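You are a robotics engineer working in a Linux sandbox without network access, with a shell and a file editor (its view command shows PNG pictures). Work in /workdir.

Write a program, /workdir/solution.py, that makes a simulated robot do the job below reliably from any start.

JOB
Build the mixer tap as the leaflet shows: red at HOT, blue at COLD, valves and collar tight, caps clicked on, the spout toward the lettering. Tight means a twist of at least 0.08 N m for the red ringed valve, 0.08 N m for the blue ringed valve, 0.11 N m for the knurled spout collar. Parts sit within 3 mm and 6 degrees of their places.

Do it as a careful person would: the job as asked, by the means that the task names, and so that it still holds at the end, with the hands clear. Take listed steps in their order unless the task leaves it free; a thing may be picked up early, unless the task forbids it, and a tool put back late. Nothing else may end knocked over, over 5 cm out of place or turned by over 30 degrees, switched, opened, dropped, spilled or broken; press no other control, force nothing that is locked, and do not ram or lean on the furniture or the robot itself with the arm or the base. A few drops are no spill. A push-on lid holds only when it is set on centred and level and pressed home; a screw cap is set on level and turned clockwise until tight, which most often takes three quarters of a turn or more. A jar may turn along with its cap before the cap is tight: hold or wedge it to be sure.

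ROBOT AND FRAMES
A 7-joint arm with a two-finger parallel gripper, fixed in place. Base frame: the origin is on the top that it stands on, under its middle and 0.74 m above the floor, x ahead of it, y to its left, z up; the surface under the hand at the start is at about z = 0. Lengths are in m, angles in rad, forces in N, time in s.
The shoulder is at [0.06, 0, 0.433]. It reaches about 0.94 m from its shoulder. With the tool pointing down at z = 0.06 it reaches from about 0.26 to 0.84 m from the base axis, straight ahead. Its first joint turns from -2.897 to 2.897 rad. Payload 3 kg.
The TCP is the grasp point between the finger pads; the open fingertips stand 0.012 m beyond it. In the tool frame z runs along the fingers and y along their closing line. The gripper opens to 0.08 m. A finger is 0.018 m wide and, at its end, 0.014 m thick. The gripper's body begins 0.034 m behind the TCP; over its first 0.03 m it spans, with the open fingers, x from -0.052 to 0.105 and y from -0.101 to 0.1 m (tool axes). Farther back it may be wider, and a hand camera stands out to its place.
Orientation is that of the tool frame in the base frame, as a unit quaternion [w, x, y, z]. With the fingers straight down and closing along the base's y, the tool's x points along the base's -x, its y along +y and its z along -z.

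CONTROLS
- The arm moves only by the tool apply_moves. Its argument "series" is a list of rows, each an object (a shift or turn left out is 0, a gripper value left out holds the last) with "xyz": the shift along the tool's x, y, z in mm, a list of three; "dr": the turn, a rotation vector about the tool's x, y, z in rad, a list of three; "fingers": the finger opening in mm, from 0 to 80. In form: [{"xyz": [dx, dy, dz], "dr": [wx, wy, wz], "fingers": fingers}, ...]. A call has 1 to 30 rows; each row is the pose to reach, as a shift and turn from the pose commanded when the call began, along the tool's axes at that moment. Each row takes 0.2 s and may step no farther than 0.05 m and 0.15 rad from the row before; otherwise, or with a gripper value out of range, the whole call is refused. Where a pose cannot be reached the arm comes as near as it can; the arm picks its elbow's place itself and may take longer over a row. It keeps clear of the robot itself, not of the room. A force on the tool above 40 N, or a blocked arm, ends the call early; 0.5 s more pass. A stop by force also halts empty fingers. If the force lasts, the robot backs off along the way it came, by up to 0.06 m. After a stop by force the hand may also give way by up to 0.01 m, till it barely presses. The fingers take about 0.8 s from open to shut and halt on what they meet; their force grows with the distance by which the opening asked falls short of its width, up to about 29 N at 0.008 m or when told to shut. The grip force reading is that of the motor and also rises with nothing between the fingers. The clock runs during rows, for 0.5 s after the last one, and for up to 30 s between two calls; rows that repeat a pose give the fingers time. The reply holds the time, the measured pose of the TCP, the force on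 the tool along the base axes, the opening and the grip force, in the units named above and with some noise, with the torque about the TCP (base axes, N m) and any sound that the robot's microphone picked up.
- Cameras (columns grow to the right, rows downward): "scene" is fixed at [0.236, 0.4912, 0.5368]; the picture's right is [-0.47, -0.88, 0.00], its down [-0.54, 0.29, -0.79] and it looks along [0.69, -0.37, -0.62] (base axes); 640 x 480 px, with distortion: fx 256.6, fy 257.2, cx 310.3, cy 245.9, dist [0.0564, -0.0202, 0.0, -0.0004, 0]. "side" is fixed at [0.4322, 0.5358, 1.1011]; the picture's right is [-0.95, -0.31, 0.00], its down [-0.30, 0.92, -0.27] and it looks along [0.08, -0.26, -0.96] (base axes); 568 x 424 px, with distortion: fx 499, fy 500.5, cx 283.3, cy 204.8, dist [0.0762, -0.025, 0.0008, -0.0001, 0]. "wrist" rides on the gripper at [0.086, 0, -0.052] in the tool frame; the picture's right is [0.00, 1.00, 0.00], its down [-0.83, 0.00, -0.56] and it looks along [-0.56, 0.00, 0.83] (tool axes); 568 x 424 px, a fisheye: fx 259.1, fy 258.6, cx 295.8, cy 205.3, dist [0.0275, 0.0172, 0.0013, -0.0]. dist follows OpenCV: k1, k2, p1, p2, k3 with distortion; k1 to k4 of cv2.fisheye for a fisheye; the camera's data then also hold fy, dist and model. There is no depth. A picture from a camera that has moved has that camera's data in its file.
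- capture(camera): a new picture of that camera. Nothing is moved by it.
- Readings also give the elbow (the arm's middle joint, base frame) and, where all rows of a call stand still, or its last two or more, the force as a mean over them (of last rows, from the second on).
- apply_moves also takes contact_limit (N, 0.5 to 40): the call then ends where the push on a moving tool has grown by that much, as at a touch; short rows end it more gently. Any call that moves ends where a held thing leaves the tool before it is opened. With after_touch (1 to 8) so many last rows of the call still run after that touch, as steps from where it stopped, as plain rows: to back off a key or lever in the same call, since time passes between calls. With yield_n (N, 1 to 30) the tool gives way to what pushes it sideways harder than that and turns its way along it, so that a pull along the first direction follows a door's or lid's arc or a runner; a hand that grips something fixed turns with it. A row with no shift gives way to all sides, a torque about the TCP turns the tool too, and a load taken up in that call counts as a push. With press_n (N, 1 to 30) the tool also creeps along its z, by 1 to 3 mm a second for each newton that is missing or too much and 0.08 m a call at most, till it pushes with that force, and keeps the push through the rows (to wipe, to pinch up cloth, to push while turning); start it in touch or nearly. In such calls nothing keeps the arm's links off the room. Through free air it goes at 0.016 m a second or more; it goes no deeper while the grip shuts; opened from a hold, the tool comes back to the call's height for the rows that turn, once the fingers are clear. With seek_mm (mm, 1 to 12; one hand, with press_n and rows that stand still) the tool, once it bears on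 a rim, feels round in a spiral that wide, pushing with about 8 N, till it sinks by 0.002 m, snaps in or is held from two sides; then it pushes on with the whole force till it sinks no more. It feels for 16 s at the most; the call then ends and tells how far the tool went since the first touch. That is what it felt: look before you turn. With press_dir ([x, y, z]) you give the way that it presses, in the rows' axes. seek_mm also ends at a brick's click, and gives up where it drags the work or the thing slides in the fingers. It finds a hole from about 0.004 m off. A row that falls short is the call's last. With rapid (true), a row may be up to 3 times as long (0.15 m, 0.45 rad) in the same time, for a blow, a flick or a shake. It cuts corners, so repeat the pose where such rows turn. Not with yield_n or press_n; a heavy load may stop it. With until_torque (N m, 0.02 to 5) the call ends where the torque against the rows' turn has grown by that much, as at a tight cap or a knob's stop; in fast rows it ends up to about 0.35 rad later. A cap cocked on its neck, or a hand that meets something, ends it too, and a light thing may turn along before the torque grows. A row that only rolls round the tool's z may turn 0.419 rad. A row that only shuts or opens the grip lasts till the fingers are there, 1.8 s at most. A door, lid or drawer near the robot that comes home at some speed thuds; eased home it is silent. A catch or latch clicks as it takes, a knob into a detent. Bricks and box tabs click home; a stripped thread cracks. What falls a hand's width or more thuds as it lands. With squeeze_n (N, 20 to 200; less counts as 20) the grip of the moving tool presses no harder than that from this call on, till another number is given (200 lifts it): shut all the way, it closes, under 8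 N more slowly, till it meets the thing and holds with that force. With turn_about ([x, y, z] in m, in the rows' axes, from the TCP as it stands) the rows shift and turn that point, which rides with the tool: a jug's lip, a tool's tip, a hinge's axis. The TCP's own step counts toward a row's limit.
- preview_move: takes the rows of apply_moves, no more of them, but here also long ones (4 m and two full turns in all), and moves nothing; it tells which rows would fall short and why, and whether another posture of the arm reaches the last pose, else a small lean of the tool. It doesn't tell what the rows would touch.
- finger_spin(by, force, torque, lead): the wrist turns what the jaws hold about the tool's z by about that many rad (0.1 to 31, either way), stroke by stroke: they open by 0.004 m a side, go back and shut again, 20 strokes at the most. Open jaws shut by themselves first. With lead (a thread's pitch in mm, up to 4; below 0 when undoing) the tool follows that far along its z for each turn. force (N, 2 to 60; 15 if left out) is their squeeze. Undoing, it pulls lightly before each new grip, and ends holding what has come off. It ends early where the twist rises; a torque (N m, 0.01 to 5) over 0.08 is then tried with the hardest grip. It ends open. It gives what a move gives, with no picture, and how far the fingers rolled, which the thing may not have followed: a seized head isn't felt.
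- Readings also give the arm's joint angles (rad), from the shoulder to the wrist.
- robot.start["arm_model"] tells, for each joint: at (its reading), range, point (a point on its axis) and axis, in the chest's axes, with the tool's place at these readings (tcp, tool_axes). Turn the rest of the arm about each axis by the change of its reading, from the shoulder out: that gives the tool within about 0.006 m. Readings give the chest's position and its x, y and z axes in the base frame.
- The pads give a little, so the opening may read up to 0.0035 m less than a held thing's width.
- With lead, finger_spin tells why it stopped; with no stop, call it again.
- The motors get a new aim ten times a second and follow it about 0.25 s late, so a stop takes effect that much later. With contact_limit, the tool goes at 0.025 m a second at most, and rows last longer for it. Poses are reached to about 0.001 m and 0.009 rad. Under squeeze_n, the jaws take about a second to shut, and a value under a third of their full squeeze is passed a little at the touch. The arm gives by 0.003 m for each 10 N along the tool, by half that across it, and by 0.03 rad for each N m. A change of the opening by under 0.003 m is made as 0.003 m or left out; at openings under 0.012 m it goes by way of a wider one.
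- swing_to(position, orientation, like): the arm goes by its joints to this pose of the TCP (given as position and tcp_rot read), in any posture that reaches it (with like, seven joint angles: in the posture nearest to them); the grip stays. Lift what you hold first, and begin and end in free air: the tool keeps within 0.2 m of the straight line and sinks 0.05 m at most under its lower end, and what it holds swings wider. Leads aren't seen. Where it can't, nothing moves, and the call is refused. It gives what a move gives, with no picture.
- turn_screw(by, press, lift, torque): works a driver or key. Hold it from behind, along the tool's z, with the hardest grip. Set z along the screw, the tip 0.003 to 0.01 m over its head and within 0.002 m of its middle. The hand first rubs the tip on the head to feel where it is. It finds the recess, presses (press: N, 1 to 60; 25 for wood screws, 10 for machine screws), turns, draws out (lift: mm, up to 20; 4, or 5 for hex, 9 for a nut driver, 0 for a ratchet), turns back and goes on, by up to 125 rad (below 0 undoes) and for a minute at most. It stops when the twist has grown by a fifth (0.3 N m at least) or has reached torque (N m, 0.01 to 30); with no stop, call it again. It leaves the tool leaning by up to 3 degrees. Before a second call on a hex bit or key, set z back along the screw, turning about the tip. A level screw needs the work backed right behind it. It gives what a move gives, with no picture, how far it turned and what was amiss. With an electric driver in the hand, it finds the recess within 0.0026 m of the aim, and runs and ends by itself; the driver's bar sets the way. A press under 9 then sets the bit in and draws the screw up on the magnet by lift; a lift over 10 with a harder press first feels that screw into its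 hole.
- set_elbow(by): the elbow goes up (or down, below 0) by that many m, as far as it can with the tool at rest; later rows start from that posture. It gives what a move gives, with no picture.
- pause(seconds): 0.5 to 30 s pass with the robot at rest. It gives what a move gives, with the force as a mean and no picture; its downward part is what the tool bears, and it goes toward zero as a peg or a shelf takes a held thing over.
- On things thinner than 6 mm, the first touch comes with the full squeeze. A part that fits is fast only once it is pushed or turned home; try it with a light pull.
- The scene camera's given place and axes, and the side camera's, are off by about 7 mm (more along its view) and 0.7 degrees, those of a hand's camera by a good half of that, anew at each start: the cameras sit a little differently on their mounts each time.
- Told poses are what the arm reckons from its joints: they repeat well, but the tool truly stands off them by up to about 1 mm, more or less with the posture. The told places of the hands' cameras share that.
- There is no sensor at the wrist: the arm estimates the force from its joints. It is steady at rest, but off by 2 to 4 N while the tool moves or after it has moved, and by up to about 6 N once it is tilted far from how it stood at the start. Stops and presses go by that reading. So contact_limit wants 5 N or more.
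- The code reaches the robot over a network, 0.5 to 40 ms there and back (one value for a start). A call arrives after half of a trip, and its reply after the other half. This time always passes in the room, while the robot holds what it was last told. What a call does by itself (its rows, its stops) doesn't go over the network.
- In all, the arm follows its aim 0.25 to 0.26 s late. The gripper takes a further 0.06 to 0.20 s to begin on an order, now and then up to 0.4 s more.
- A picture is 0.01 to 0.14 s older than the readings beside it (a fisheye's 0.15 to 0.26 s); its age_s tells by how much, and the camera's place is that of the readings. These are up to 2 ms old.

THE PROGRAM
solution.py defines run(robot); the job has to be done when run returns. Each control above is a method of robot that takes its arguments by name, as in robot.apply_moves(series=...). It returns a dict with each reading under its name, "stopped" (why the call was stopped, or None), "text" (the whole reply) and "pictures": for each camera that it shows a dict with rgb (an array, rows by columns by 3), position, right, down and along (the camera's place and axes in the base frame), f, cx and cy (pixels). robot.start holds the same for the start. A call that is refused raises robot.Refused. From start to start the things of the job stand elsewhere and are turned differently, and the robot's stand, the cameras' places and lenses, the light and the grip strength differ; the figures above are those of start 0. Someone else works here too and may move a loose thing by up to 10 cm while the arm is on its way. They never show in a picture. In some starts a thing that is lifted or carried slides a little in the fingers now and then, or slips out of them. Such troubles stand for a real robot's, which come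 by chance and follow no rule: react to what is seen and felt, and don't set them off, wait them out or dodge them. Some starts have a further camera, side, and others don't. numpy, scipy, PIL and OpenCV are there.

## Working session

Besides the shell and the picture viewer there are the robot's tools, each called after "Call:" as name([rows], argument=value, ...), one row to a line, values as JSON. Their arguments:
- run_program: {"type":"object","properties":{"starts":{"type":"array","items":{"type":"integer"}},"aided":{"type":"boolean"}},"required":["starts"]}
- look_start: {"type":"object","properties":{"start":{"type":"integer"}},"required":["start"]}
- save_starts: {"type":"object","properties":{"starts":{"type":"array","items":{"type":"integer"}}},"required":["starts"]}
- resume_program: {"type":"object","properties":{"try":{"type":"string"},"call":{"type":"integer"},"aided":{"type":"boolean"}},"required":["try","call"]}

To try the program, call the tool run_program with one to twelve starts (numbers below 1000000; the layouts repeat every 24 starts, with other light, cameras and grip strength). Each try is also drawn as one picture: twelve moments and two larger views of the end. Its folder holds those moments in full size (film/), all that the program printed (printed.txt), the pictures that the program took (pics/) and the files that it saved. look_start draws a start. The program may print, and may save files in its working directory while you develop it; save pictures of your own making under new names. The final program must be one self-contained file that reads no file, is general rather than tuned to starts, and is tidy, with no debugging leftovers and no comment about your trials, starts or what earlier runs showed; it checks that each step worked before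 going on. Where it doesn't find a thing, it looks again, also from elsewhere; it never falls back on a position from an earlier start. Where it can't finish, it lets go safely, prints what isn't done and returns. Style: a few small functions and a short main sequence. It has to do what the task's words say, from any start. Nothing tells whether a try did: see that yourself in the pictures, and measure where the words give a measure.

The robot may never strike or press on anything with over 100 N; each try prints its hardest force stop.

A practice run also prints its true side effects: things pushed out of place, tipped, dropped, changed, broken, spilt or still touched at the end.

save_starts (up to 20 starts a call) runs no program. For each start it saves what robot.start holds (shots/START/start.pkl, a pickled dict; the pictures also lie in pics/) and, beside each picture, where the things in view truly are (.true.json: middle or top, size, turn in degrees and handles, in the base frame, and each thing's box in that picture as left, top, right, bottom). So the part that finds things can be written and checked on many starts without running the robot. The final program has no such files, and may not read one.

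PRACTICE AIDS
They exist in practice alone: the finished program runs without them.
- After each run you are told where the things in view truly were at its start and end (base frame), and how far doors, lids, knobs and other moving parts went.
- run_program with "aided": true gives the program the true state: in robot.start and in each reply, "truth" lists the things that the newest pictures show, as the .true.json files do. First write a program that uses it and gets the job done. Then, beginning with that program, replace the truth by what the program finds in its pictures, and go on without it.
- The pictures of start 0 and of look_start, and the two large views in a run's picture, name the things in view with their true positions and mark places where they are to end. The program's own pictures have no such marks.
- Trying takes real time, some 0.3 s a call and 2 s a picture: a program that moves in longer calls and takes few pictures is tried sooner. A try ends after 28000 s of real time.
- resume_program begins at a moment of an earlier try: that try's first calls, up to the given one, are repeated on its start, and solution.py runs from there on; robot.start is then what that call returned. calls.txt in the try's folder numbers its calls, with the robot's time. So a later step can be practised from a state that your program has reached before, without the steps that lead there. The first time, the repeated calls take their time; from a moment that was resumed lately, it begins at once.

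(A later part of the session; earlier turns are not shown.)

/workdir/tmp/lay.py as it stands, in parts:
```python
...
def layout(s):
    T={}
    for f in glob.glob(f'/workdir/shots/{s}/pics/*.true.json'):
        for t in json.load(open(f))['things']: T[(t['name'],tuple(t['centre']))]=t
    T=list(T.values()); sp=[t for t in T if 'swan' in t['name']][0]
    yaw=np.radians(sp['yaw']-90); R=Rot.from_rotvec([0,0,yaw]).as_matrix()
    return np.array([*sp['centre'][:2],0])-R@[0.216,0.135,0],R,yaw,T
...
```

View /workdir/tmp/a.png

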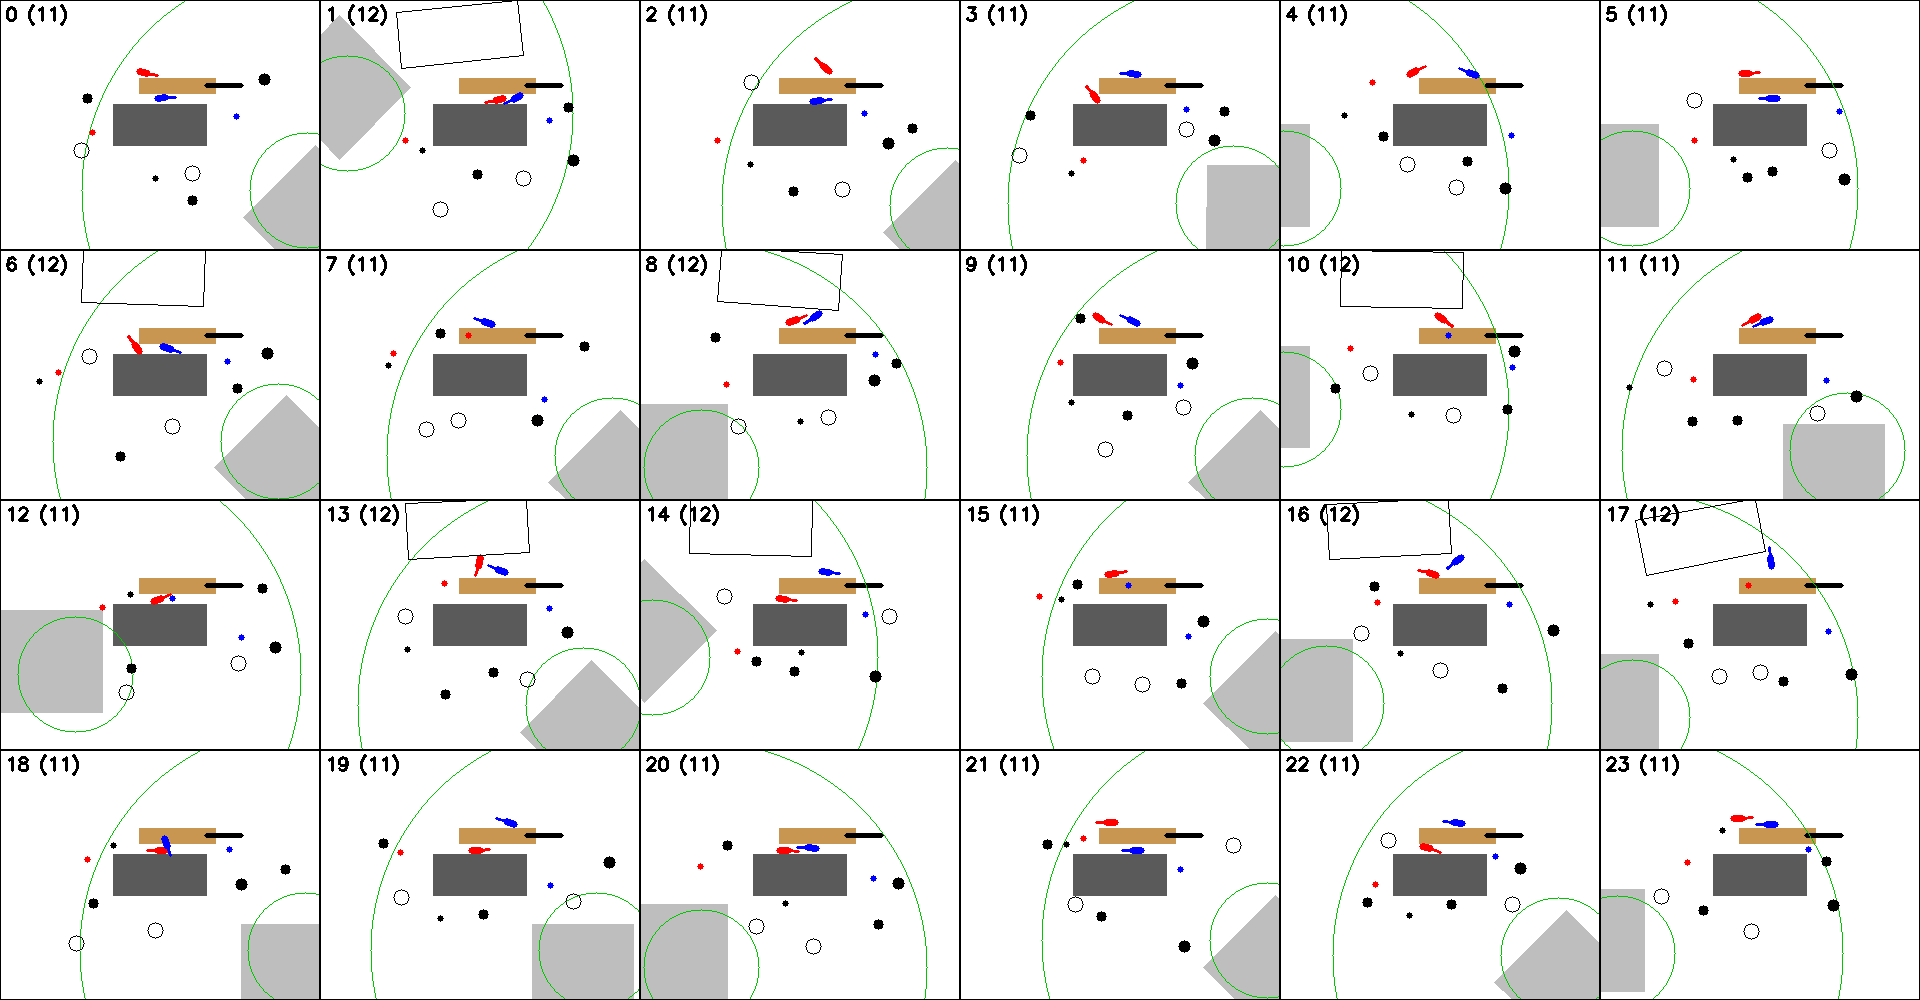

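```bash
cd /workdir && ls . tmp runs && cat tmp/lib0.py && cat tmp/vis.py
```

```text
.:
pics
runs
shots
solution.py
start0
tmp

runs:
003_start10
004_start10
005_start24
006_start10
007_start10
007_start19
007_start22
008_start10
009_start10
010_start10
011_start19
012_start19
013_start19
014_start19

tmp:
a.png
a.py
all.txt
b.png
cal.pkl
cal.py
last.py
lay.py
lib0.py
m.py
m2.py
sc0.png
sc1.png
sc2.png
sc3.png
vis.py
import numpy as np, cv2, pickle, time
from scipy.spatial.transform import Rotation as Rot
def quat2R(q): return Rot.from_quat([q[1],q[2],q[3],q[0]]).as_matrix()
def R2quat(R):
    x,y,z,w=Rot.from_matrix(R).as_quat(); return [float(w),float(x),float(y),float(z)]
def unit(v): v=np.asarray(v,float); return v/np.linalg.norm(v)
def frame(z,x):
    z=unit(z); x=unit(np.asarray(x,float)-np.dot(x,z)*z); return np.column_stack([x,np.cross(z,x),z])
CAM_P=np.array([0.086,0,-0.052]); CAM_R=np.column_stack([[0,1,0],[-0.8272,0,-0.5618],[-0.5618,0,0.8272]])
def cam_pose(eye,target,down):
    al=unit(np.asarray(target)-eye); dn=unit(np.asarray(down,float)-np.dot(down,al)*al); C=np.column_stack([np.cross(dn,al),dn,al])
    R=C@CAM_R.T; return np.asarray(eye)-R@CAM_P,R
class Arm:
    def __init__(s,robot): s.r=robot; s.take(robot.start)
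    def take(s,o): s.o=o; s.p=np.array(o['position']); s.R=quat2R(o['tcp_rot']); return o
    def go(s,p,R=None,fingers=None,step=0.04,**kw):
        R=s.R if R is None else R
        for _ in range(4):
            d=s.R.T@(np.asarray(p)-s.p); w=Rot.from_matrix(s.R.T@R).as_rotvec()
            n=max(1,int(np.ceil(max(np.linalg.norm(d)/step,np.linalg.norm(w)/0.14))))
            rows=[dict(xyz=(d*1000*k/n).tolist(),dr=(w*k/n).tolist()) for k in range(1,min(n,30)+1)]
            if fingers is not None: rows[0]['fingers']=fingers
            s.take(s.r.apply_moves(series=rows,**kw))
            if n<=30 or s.o['stopped']: break
        return s.o
def truth(o,name): return [t for t in o.get('truth',[]) if name in t['name']]
def rep(a,tag):
    o=a.o; print(f"{tag}: t={o['clock']} p={np.round(a.p*1000,1)} F={o['contact_force']} T={o['torque']} w={o['width']} g={o['grip_force']} stop={o['stopped']}", {k:v for k,v in o.items() if k not in('stopped','text','clock','position','tcp_rot','contact_force','torque','width','grip_force','joint angles','elbow','chest position','chest axes','truth','pictures',"joints allow a turn about the tool's z of")})
def grip(a,w,**kw): return a.take(a.r.apply_moves(series=[dict(fingers=w)]*2,**kw))
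def fine(a,p,R,n=2):
    for _ in range(n+1):
        a.go(p,R); 
    print('   fine',np.round((a.p-p)*1000,2),np.round(Rot.from_matrix(a.R@R.T).as_rotvec(),4))
def down(yaw): return frame([0,0,-1],[np.cos(yaw),np.sin(yaw),0])
def show(a,name,cam='wrist'):
    o=a.r.capture(camera=cam); print('   ',[(t['name'],t['centre'],t['yaw'],t['tilt'],t['foot_top_z']) for t in truth(o,name)])
def tap_truth(robot):
    s=truth(robot.start,'swan')[0]; yaw=np.radians(s['yaw']-90); R=Rot.from_rotvec([0,0,yaw]).as_matrix()
    return np.array([*s['centre'][:2],0])-R@[0.216,0.135,0],R,yaw
def fine(a,p,R,tol=0.00045):
    for k in range(8):
        a.go(p,R)
        if np.linalg.norm((a.p-p)[:2])<tol: break
    print('   fine',k,np.round((a.p-p)*1000,2),np.round(Rot.from_matrix(a.R@R.T).as_rotvec(),4))
def rep(a,tag):
    o=a.o; print(f"{tag}: t={o['clock']} p={np.round(a.p*1000,1)} F={o['contact_force']} T={o['torque']} w={o['width']} stop={(o['stopped'] or '')[:150]}", {k[:30]:(v[:200] if isinstance(v,str) else v) for k,v in o.items() if not k.startswith('stopped') and k not in('text','clock','position','tcp_rot','contact_force','torque','width','grip_force','joint angles','elbow','chest position','chest axes','truth','pictures',"joints allow a turn about the tool's z of")})
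def show(a,name,cam='wrist'):
    o=a.r.capture(camera=cam); L=sorted(truth(o,name),key=lambda t:np.linalg.norm(t['centre']-a.p))[:1]; print('   ',[(t['centre'],t['yaw'],t['tilt'],t['foot_top_z']) for t in L])
def over(a,xy,R,z=0.2,**k):
    a.go([a.p[0],a.p[1],max(z,a.p[2])]); a.go([xy[0],xy[1],max(z,a.p[2])],R,**k)
def job(a,name,xy,zg,Rg,to,Rt,z0,z1,press,w=60,zs=0.2,rel=True):
    print('==',name); robot=a.r
    over(a,xy,Rg,zs,fingers=w); a.go([*xy,zg+0.05],Rg); fine(a,[*xy,zg],Rg); grip(a,0); rep(a,'grip'); show(a,name)
    over(a,to,Rt,zs); fine(a,[*to,z0+zg],Rt); show(a,name)
    a.go([*to,z1+zg],Rt,step=0.002,contact_limit=6); rep(a,'touch'); show(a,name)
    for p in press:
        a.take(robot.apply_moves(series=[{}]*8,press_n=p)); rep(a,f'press{p}')
    show(a,name)
    if rel: grip(a,1000*a.o['width']+12); a.go(a.p+[0,0,.04]); show(a,name)
def yaw(a): return round(float(np.degrees(np.arctan2(a.R[1,0],a.R[0,0]))),1)
import numpy as np, cv2, json, glob, pickle
def load(path):
    path=path.replace('.png','')
    p=json.load(open(path+'.json'))
    for k in('position','right','down','along','dist'): p[k]=np.array(p[k],float)
    p['rgb']=cv2.imread(path+'.png')[:,:,::-1].copy(); return p
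def project(pic,P):
    q=(np.asarray(P,float)-pic['position'])@np.column_stack([pic['right'],pic['down'],pic['along']])
    x,y,z=q[...,0],q[...,1],q[...,2]; k=pic['dist']
    if pic['model']=='fisheye':
        r=np.hypot(x,y)+1e-12; t=np.arctan2(r,z); s=t*(1+k[0]*t**2+k[1]*t**4+k[2]*t**6+k[3]*t**8)/r; u,v=x*s,y*s
    else:
        z=np.maximum(z,1e-3); x=x/z;y=y/z;r=np.minimum(x*x+y*y,3); s=1+k[0]*r+k[1]*r*r+k[4]*r**3
        u=x*s+2*k[2]*x*y+k[3]*(r+2*x*x); v=y*s+k[2]*(r+2*y*y)+2*k[3]*x*y
    return np.stack([pic['f']*u+pic['cx'],pic['fy']*v+pic['cy']],-1)
def ray(pic,uv):
    uv=np.asarray(uv,float); K=np.array([[pic['f'],0,pic['cx']],[0,pic['fy'],pic['cy']],[0,0,1]])
    a=uv.reshape(-1,1,2)
    n=cv2.fisheye.undistortPoints(a,K,pic['dist'][:4]) if pic['model']=='fisheye' else cv2.undistortPoints(a,K,pic['dist'])
    n=n.reshape(-1,2); d=n[:,:1]*pic['right']+n[:,1:]*pic['down']+pic['along']
    return (d/np.linalg.norm(d,axis=1,keepdims=True)).reshape(uv.shape[:-1]+(3,))
def hit(pic,uv,z):
    d=ray(pic,uv); return pic['position']+d*((z-pic['position'][2])/d[...,2:])
def warp(pic,c,ex,ey,w,h,res,interp=cv2.INTER_CUBIC):
    a=(np.arange(int(w/res))+.5)*res-w/2; b=(np.arange(int(h/res))+.5)*res-h/2
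    P=np.asarray(c)+a[None,:,None]*np.asarray(ex,float)+b[:,None,None]*np.asarray(ey,float)
    uv=project(pic,P).astype(np.float32); return cv2.remap(pic['rgb'],uv[...,0],uv[...,1],interp)
def save(n,im): cv2.imwrite(f'/workdir/tmp/{n}.png',np.ascontiguousarray(im[:,:,::-1]))
def tile(ims,n):
    ims=list(ims); h=max(i.shape[0] for i in ims); w=max(i.shape[1] for i in ims)
    ims=[cv2.copyMakeBorder(i,0,h-i.shape[0],0,w-i.shape[1],cv2.BORDER_CONSTANT) for i in ims]
    while len(ims)%n: ims.append(np.zeros_like(ims[0]))
    return np.vstack([np.hstack(ims[i:i+n]) for i in range(0,len(ims),n)])
def facing(pic,c,size,res=None,px=400):
    al=np.asarray(c)-pic['position']; al/=np.linalg.norm(al); ex=np.cross(al,[0,0,1.]); 
    ex=ex/np.linalg.norm(ex) if np.linalg.norm(ex)>.2 else pic['right']; ey=np.cross(al,ex)
    return warp(pic,c,ex,ey,size,size,size/px)
```

```bash
cd /workdir && cat tmp/cal.py && cat tmp/lay.py && cat tmp/last.py
```

```text
from vis import *
from scipy.spatial.transform import Rotation as Rot
from scipy.optimize import least_squares
from scipy.ndimage import map_coordinates
def corr(pic,h):
    C=np.column_stack([pic['right'],pic['down'],pic['along']]); q=dict(pic); q['position']=pic['position']+C@h[:3]
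    C=C@Rot.from_rotvec(h[3:6]).as_matrix(); q['right'],q['down'],q['along']=C.T; return q
def circ(c,r,n=48):
    t=np.arange(n)*2*np.pi/n; return np.asarray(c)+r*np.column_stack([np.cos(t),np.sin(t),0*t]), np.column_stack([-np.sin(t),np.cos(t),0*t])
def line(a,b,n=30):
    t=np.linspace(0.03,.97,n)[:,None]; a=np.array(a);b=np.array(b); return a+(b-a)*t, np.tile((b-a)/np.linalg.norm(b-a),(n,1))
G0=dict(zp=.025,xr=-.114,xb=.064,yd=-.05,rd=.011,px=.088,zb=.074,ro=.019,ri=.0095,zm=.074,mo=.0165,mi=.0135,hx=.155,y0=-.07,y1=.065,zr=.035,ry0=.11,ry1=.16,rx0=-.07,rx1=.19,h1=-.04,hy=.135,hr=.0097)
def model(g):
    z=g['zp']; zr=g['zr']
    return [circ([g['xr'],g['yd'],z],g['rd']),circ([g['xb'],g['yd'],z],g['rd']),
      circ([-g['px'],0,g['zb']],g['ro']),circ([g['px'],0,g['zb']],g['ro']),circ([-g['px'],0,g['zb']],g['ri']),circ([g['px'],0,g['zb']],g['ri']),
      circ([0,0,g['zm']],g['mo']),circ([0,0,g['zm']],g['mi']),
      line([-g['hx'],g['y0'],z],[g['hx'],g['y0'],z]),line([-g['hx'],g['y1'],z],[g['hx'],g['y1'],z]),line([-g['hx'],g['y0'],z],[-g['hx'],g['y1'],z]),line([g['hx'],g['y0'],z],[g['hx'],g['y1'],z]),
      line([g['rx0'],g['ry0'],zr],[g['rx1'],g['ry0'],zr]),line([g['rx0'],g['ry1'],zr],[g['rx1'],g['ry1'],zr]),line([g['rx0'],g['ry0'],zr],[g['rx0'],g['ry1'],zr]),line([g['rx1'],g['ry0'],zr],[g['rx1'],g['ry1'],zr]),circ([g['h1'],g['hy'],zr],g['hr'])]
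def place(P,t): return P@Rot.from_rotvec([0,0,t[2]]).as_matrix().T+[t[0],t[1],0]
def edges(pic,P,T,rng):
    uv=project(pic,P); t=project(pic,P+1e-4*T)-uv; n=np.column_stack([t[:,1],-t[:,0]]); n/=np.linalg.norm(n,axis=1,keepdims=True)
    s=np.arange(-rng-1,rng+1.01,.25); S=(uv[:,None]+s[None,:,None]*n[:,None]).astype(np.float32)
    im=pic.setdefault('g',cv2.GaussianBlur(pic['rgb'].astype(np.float32),(0,0),.7))
    v=cv2.remap(im,S[...,0],S[...,1],cv2.INTER_CUBIC); g=np.linalg.norm(v[:,4:]-v[:,:-4],axis=2); s=s[2:-2]
    k=np.argmax(g*np.exp(-.5*(s/rng)**2),1); k=np.clip(k,2,len(s)-3); i=np.arange(len(k))
    a,b,c=g[i,k-2],g[i,k],g[i,k+2]; d=s[k]+.5*np.clip(.5*(a-c)/(a-2*b+c-1e-6),-1,1)
    ok=(b>6)&(b>=a)&(b>=c)&(uv[:,1]>6)&(uv[:,1]<262)&(np.hypot(uv[:,0]-290,uv[:,1]-205)<265)
    return uv+d[:,None]*n,n,ok
if __name__=='__main__':
  runs={10:(.6,.12,0),19:(.32,.4,-np.pi/2),22:(.5443,.0922,np.radians(-135))}
  L={s:[l[4] for l in pickle.load(open(f'/workdir/runs/007_start{s}/log.pkl','rb'))][:18] for s in runs}
  K=list(G0); x=np.concatenate([[G0[k] for k in K]]+[[*runs[s],0,0,0,0,0,0] for s in runs]); nk=len(K)
  def pts(x,j):
    m=model(dict(zip(K,x))); t=x[nk+9*j:nk+9*j+3]
    return place(np.vstack([a for a,b in m]),t),place(np.vstack([b for a,b in m]),[0,0,t[2]]),np.concatenate([[i]*len(a) for i,(a,b) in enumerate(m)])
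  for rng in (10,7,5,3,2,1.5,1.5):
    E=[]
    for j,s in enumerate(runs):
        P,T,ids=pts(x,j)
        for p in L[s]:
            q=corr(p,x[nk+9*j+3:nk+9*j+9]); E.append(edges(q,P,T,rng)); p['g']=q['g']
    def res(x):
        out=[];e=iter(E)
        for j,s in enumerate(runs):
            P,T,ids=pts(x,j)
            for p in L[s]:
                uv,n,ok=next(e); out.append(((project(corr(p,x[nk+9*j+3:nk+9*j+9]),P)-uv)*n).sum(1)*ok)
        return np.concatenate(out)
    x=least_squares(res,x,loss='cauchy',f_scale=rng/4,x_scale=1e-3,max_nfev=6).x
    r=res(x); print(rng,np.median(abs(r[r!=0])))
  print({k:round(v*1000,2) for k,v in zip(K,x)}); print(np.round(x[nk:].reshape(3,9)*1000,2))
  r=r.reshape(54,-1); print([round(np.median(abs(r[:,ids==i][r[:,ids==i]!=0])),2) for i in range(ids.max()+1)]); print([round(np.median(abs(a[a!=0])),2) for a in r])
  pickle.dump((K,x),open('cal.pkl','wb'))
  ims=[]
  for j,i in [(0,4),(0,9),(1,12),(2,16)]:
    s=list(runs)[j]; p=corr(L[s][i],x[nk+9*j+3:nk+9*j+9]); im=cv2.resize(p['rgb'][:300],None,fx=1.6,fy=1.6,interpolation=cv2.INTER_CUBIC)
    for u in project(p,pts(x,j)[0]): cv2.circle(im,tuple(((u+.5)*1.6).astype(int)),1,(0,255,255),-1)
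    ims.append(im)
  save('a',tile(ims,2))
from vis import *
from scipy.spatial.transform import Rotation as Rot
def layout(s):
    T={}
    for f in glob.glob(f'/workdir/shots/{s}/pics/*.true.json'):
        for t in json.load(open(f))['things']: T[(t['name'],tuple(t['centre']))]=t
    T=list(T.values()); sp=[t for t in T if 'swan' in t['name']][0]
    yaw=np.radians(sp['yaw']-90); R=Rot.from_rotvec([0,0,yaw]).as_matrix()
    return np.array([*sp['centre'][:2],0])-R@[0.216,0.135,0],R,yaw,T
if __name__=='__main__':
  ims=[]
  for s in range(24):
    c,R,yaw,T=layout(s); im=np.full((250,320,3),255,np.uint8); k=290
    px=lambda p:(int(160+k*p[0]),int(125-k*p[1]))
    loc=lambda p:R.T@(np.array([p[0],p[1],0])-c)
    cv2.rectangle(im,px([-.16,-.07]),px([.16,.07]),(90,90,90),-1); cv2.rectangle(im,px([-.07,.11]),px([.19,.16]),(200,150,80),-1); cv2.line(im,px([.16,.135]),px([.28,.135]),(0,0,0),3)
    cv2.fillPoly(im,[np.array([px(loc(p)) for p in [(-.2,-.13),(.15,-.13),(.15,.22),(-.2,.22)]])],(190,190,190)); cv2.circle(im,px(loc((.06,0))),int(k*.78),(0,200,0),1);cv2.circle(im,px(loc((.06,0))),int(k*.2),(0,200,0),1)
    for t in T:
        p=loc(t['centre']); n=t['name']; col=(255,0,0) if 'red ' in n else (0,0,255) if 'blue' in n else (0,0,0)
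        a=np.radians(t['yaw'])-yaw
        if 'ringed' in n and t['tilt']>30:
            d=np.array([np.sin(a),-np.cos(a),0]); cv2.line(im,px(p-.03*d),px(p),col,6); cv2.line(im,px(p),px(p+.034*d),col,2)
        elif 'leaflet' in n:
            e=np.array([np.cos(a),np.sin(a),0]); f=np.array([-e[1],e[0],0]); cv2.polylines(im,[np.array([px(p+i*.21*e+j*.096*f) for i,j in[(1,1),(1,-1),(-1,-1),(-1,1)]])],True,(0,0,0))
        elif 'swan' not in n: cv2.circle(im,px(p),int(k*t['size'][0]/2),col,1 if 'handle'==n[-6:] else -1)
    cv2.putText(im,f'{s} ({len(T)})',(5,20),0,.6,(0,0,0),2); cv2.rectangle(im,(0,0),(319,249),(0,0,0)); ims.append(im)
  save('a',tile(ims,6))
import sys
from vis import *
D=sorted(glob.glob('/workdir/runs/*'))[-1] if len(sys.argv)<2 or sys.argv[1]=='-' else glob.glob(f'/workdir/runs/{sys.argv[1]}*')[0]
f=sorted(glob.glob(D+'/pics/*wrist.png'))
if len(sys.argv)>2: f=eval('f['+sys.argv[2]+']') if ':' in sys.argv[2] else [f[int(i)] for i in sys.argv[2].split(',')]
ims=[]
for x in f:
    im=load(x)['rgb'][::-1,::-1]
    if len(sys.argv)>3: im=cv2.resize(im[30:270,150:400],None,fx=1.5,fy=1.5,interpolation=cv2.INTER_CUBIC)
    im=im.copy(); cv2.putText(im,x.split('/')[-1][:-10],(5,20),0,.6,(255,255,0),2); ims.append(im)
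save('a',tile(ims,5 if len(sys.argv)>3 else 3))
```

View /workdir/start0/pics/000_scene.png

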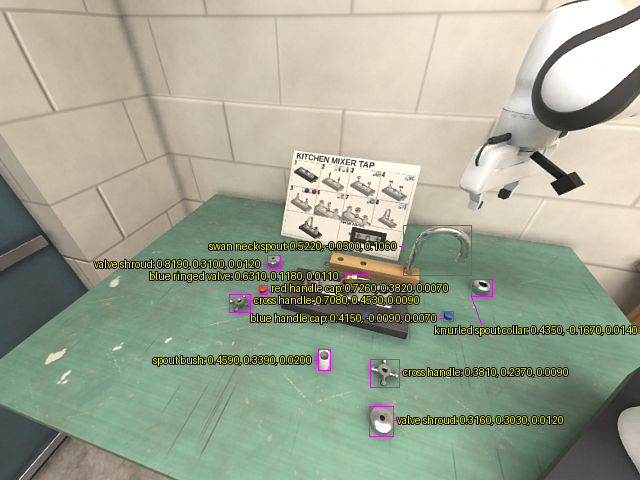

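```bash
cd /workdir/tmp && python3 lay.py && cp a.png lay.png && python3 - <<'E'
from lay import *
for s in range(24):
    c,R,yaw,T=layout(s)
    out=[]
    for t in T:
        if 'ringed' in t['name']:
            p=R.T@(np.array(t['centre'])-c); out.append(f"{t['name'][:3]} {np.round(p*1000).astype(int)} dir{(t['yaw']-90-np.degrees(yaw)+180)%360-180:.0f} tilt{t['tilt']:.0f} r={np.hypot(t['centre'][0]-.06,t['centre'][1]):.2f}")
    rb=R.T@(np.array([.06,0,0])-c)
    print(s,np.round(c[:2],2),round(np.degrees(yaw)),'rob',np.round(rb[:2],2),' | '.join(out))
E
```

```text
0 [0.58 0.2 ] -135 rob [ 0.51 -0.23] red [-42 178  11] dir-12 tilt90 r=0.68 | blu [20 93 11] dir5 tilt90 r=0.58
1 [0.41 0.3 ] 45 rob [-0.46  0.04] red [53 86 11] dir-167 tilt90 r=0.51 | blu [114  88  11] dir-155 tilt90 r=0.57
2 [0.62 0.16] -135 rob [ 0.51 -0.28] red [ 79 206  11] dir139 tilt90 r=0.65 | blu [75 84 11] dir5 tilt90 r=0.56
3 [ 0.45 -0.27] -180 rob [ 0.39 -0.27] red [-95 107  11] dir127 tilt90 r=0.61 | blu [ 34 176  11] dir177 tilt90 r=0.57
4 [0.6  0.22] 0 rob [-0.54 -0.22] red [-80 187  11] dir27 tilt90 r=0.61 | blu [ 98 182  11] dir155 tilt90 r=0.75
5 [0.5  0.22] 0 rob [-0.44 -0.22] red [-35 179  11] dir3 tilt90 r=0.57 | blu [31 90 11] dir-180 tilt90 r=0.56
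6 [0.51 0.13] -135 rob [ 0.41 -0.23] red [-89 105  11] dir126 tilt90 r=0.60 | blu [39 89 11] dir-18 tilt90 r=0.49
7 [0.58 0.13] -135 rob [ 0.46 -0.28] red [-41 136  51] dir-90 tilt0 r=0.65 | blu [ 14 184  11] dir162 tilt90 r=0.64
8 [0.4  0.32] 0 rob [-0.34 -0.32] red [-10 192  11] dir21 tilt90 r=0.61 | blu [ 42 196  11] dir-146 tilt90 r=0.64
9 [0.58 0.13] -135 rob [ 0.46 -0.28] red [-59 189  11] dir-30 tilt90 r=0.70 | blu [ 34 192  11] dir154 tilt90 r=0.63
10 [0.6  0.12] 0 rob [-0.54 -0.12] red [ 15 187  11] dir-35 tilt90 r=0.63 | blu [ 30 135  51] dir-90 tilt0 r=0.62
11 [0.32 0.3 ] -90 rob [ 0.3  -0.26] red [-31 187  11] dir-150 tilt90 r=0.56 | blu [  8 181  11] dir-159 tilt90 r=0.53
12 [0.35 0.17] 0 rob [-0.29 -0.17] red [ 5 92 11] dir22 tilt90 r=0.39 | blu [44 91 35] dir9 tilt0 r=0.42
13 [0.51 0.06] -135 rob [ 0.36 -0.28] red [ -6 203  11] dir-104 tilt90 r=0.60 | blu [ 60 192  11] dir156 tilt90 r=0.56
14 [0.34 0.44] 45 rob [-0.51 -0.11] red [-46  87  11] dir-6 tilt90 r=0.50 | blu [103 180  11] dir-7 tilt90 r=0.68
15 [0.54 0.23] -135 rob [ 0.51 -0.18] red [-12 178  11] dir8 tilt90 r=0.63 | blu [ 29 135  51] dir-90 tilt0 r=0.57
16 [0.45 0.27] 0 rob [-0.39 -0.27] red [-41 180  11] dir164 tilt90 r=0.57 | blu [ 51 216  11] dir-142 tilt90 r=0.66
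17 [0.5  0.32] 0 rob [-0.44 -0.32] red [-40 135  51] dir-90 tilt0 r=0.61 | blu [ 36 232  11] dir94 tilt90 r=0.73
18 [0.32 0.5 ] -90 rob [ 0.5  -0.26] red [-10  84  11] dir179 tilt90 r=0.62 | blu [26 98 26] dir-71 tilt55 r=0.59
19 [0.32 0.4 ] -90 rob [ 0.4  -0.26] red [ 0 85 11] dir3 tilt90 r=0.53 | blu [ 90 183  11] dir162 tilt90 r=0.54
20 [0.4  0.32] 0 rob [-0.34 -0.32] red [-40  84  11] dir-3 tilt90 r=0.50 | blu [26 94 11] dir178 tilt90 r=0.55
21 [0.58 0.2 ] -135 rob [ 0.51 -0.23] red [-46 182  11] dir179 tilt90 r=0.69 | blu [43 86 11] dir-180 tilt90 r=0.56
22 [0.54 0.09] -135 rob [ 0.41 -0.28] red [-31  90  11] dir-18 tilt90 r=0.57 | blu [ 47 180  11] dir173 tilt90 r=0.58
23 [0.55 0.27] 0 rob [-0.49 -0.27] red [-60 195  11] dir3 tilt90 r=0.63 | blu [ 22 175  11] dir-180 tilt90 r=0.68
```

View /workdir/tmp/lay.png

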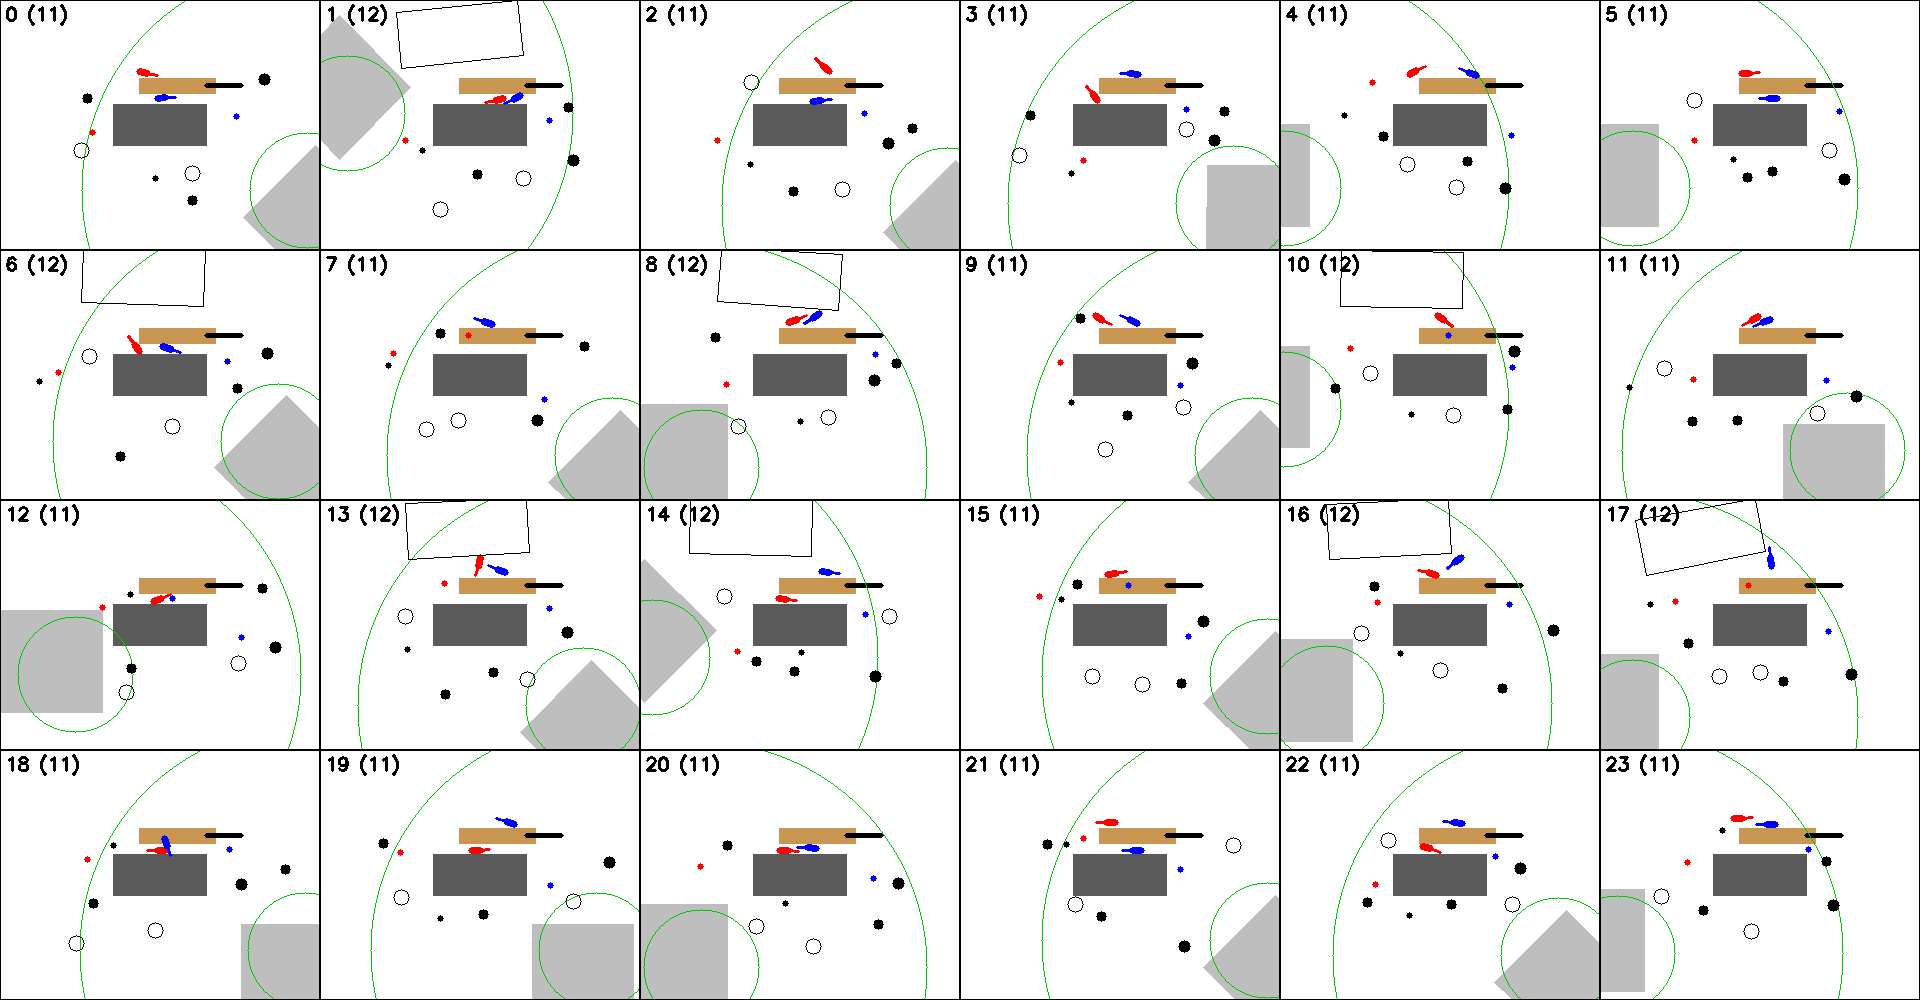

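```bash
cd /workdir/tmp && ls ../runs/004_start10/pics/*.png | wc -l && python3 last.py 004 0:9
```

```text
20
```

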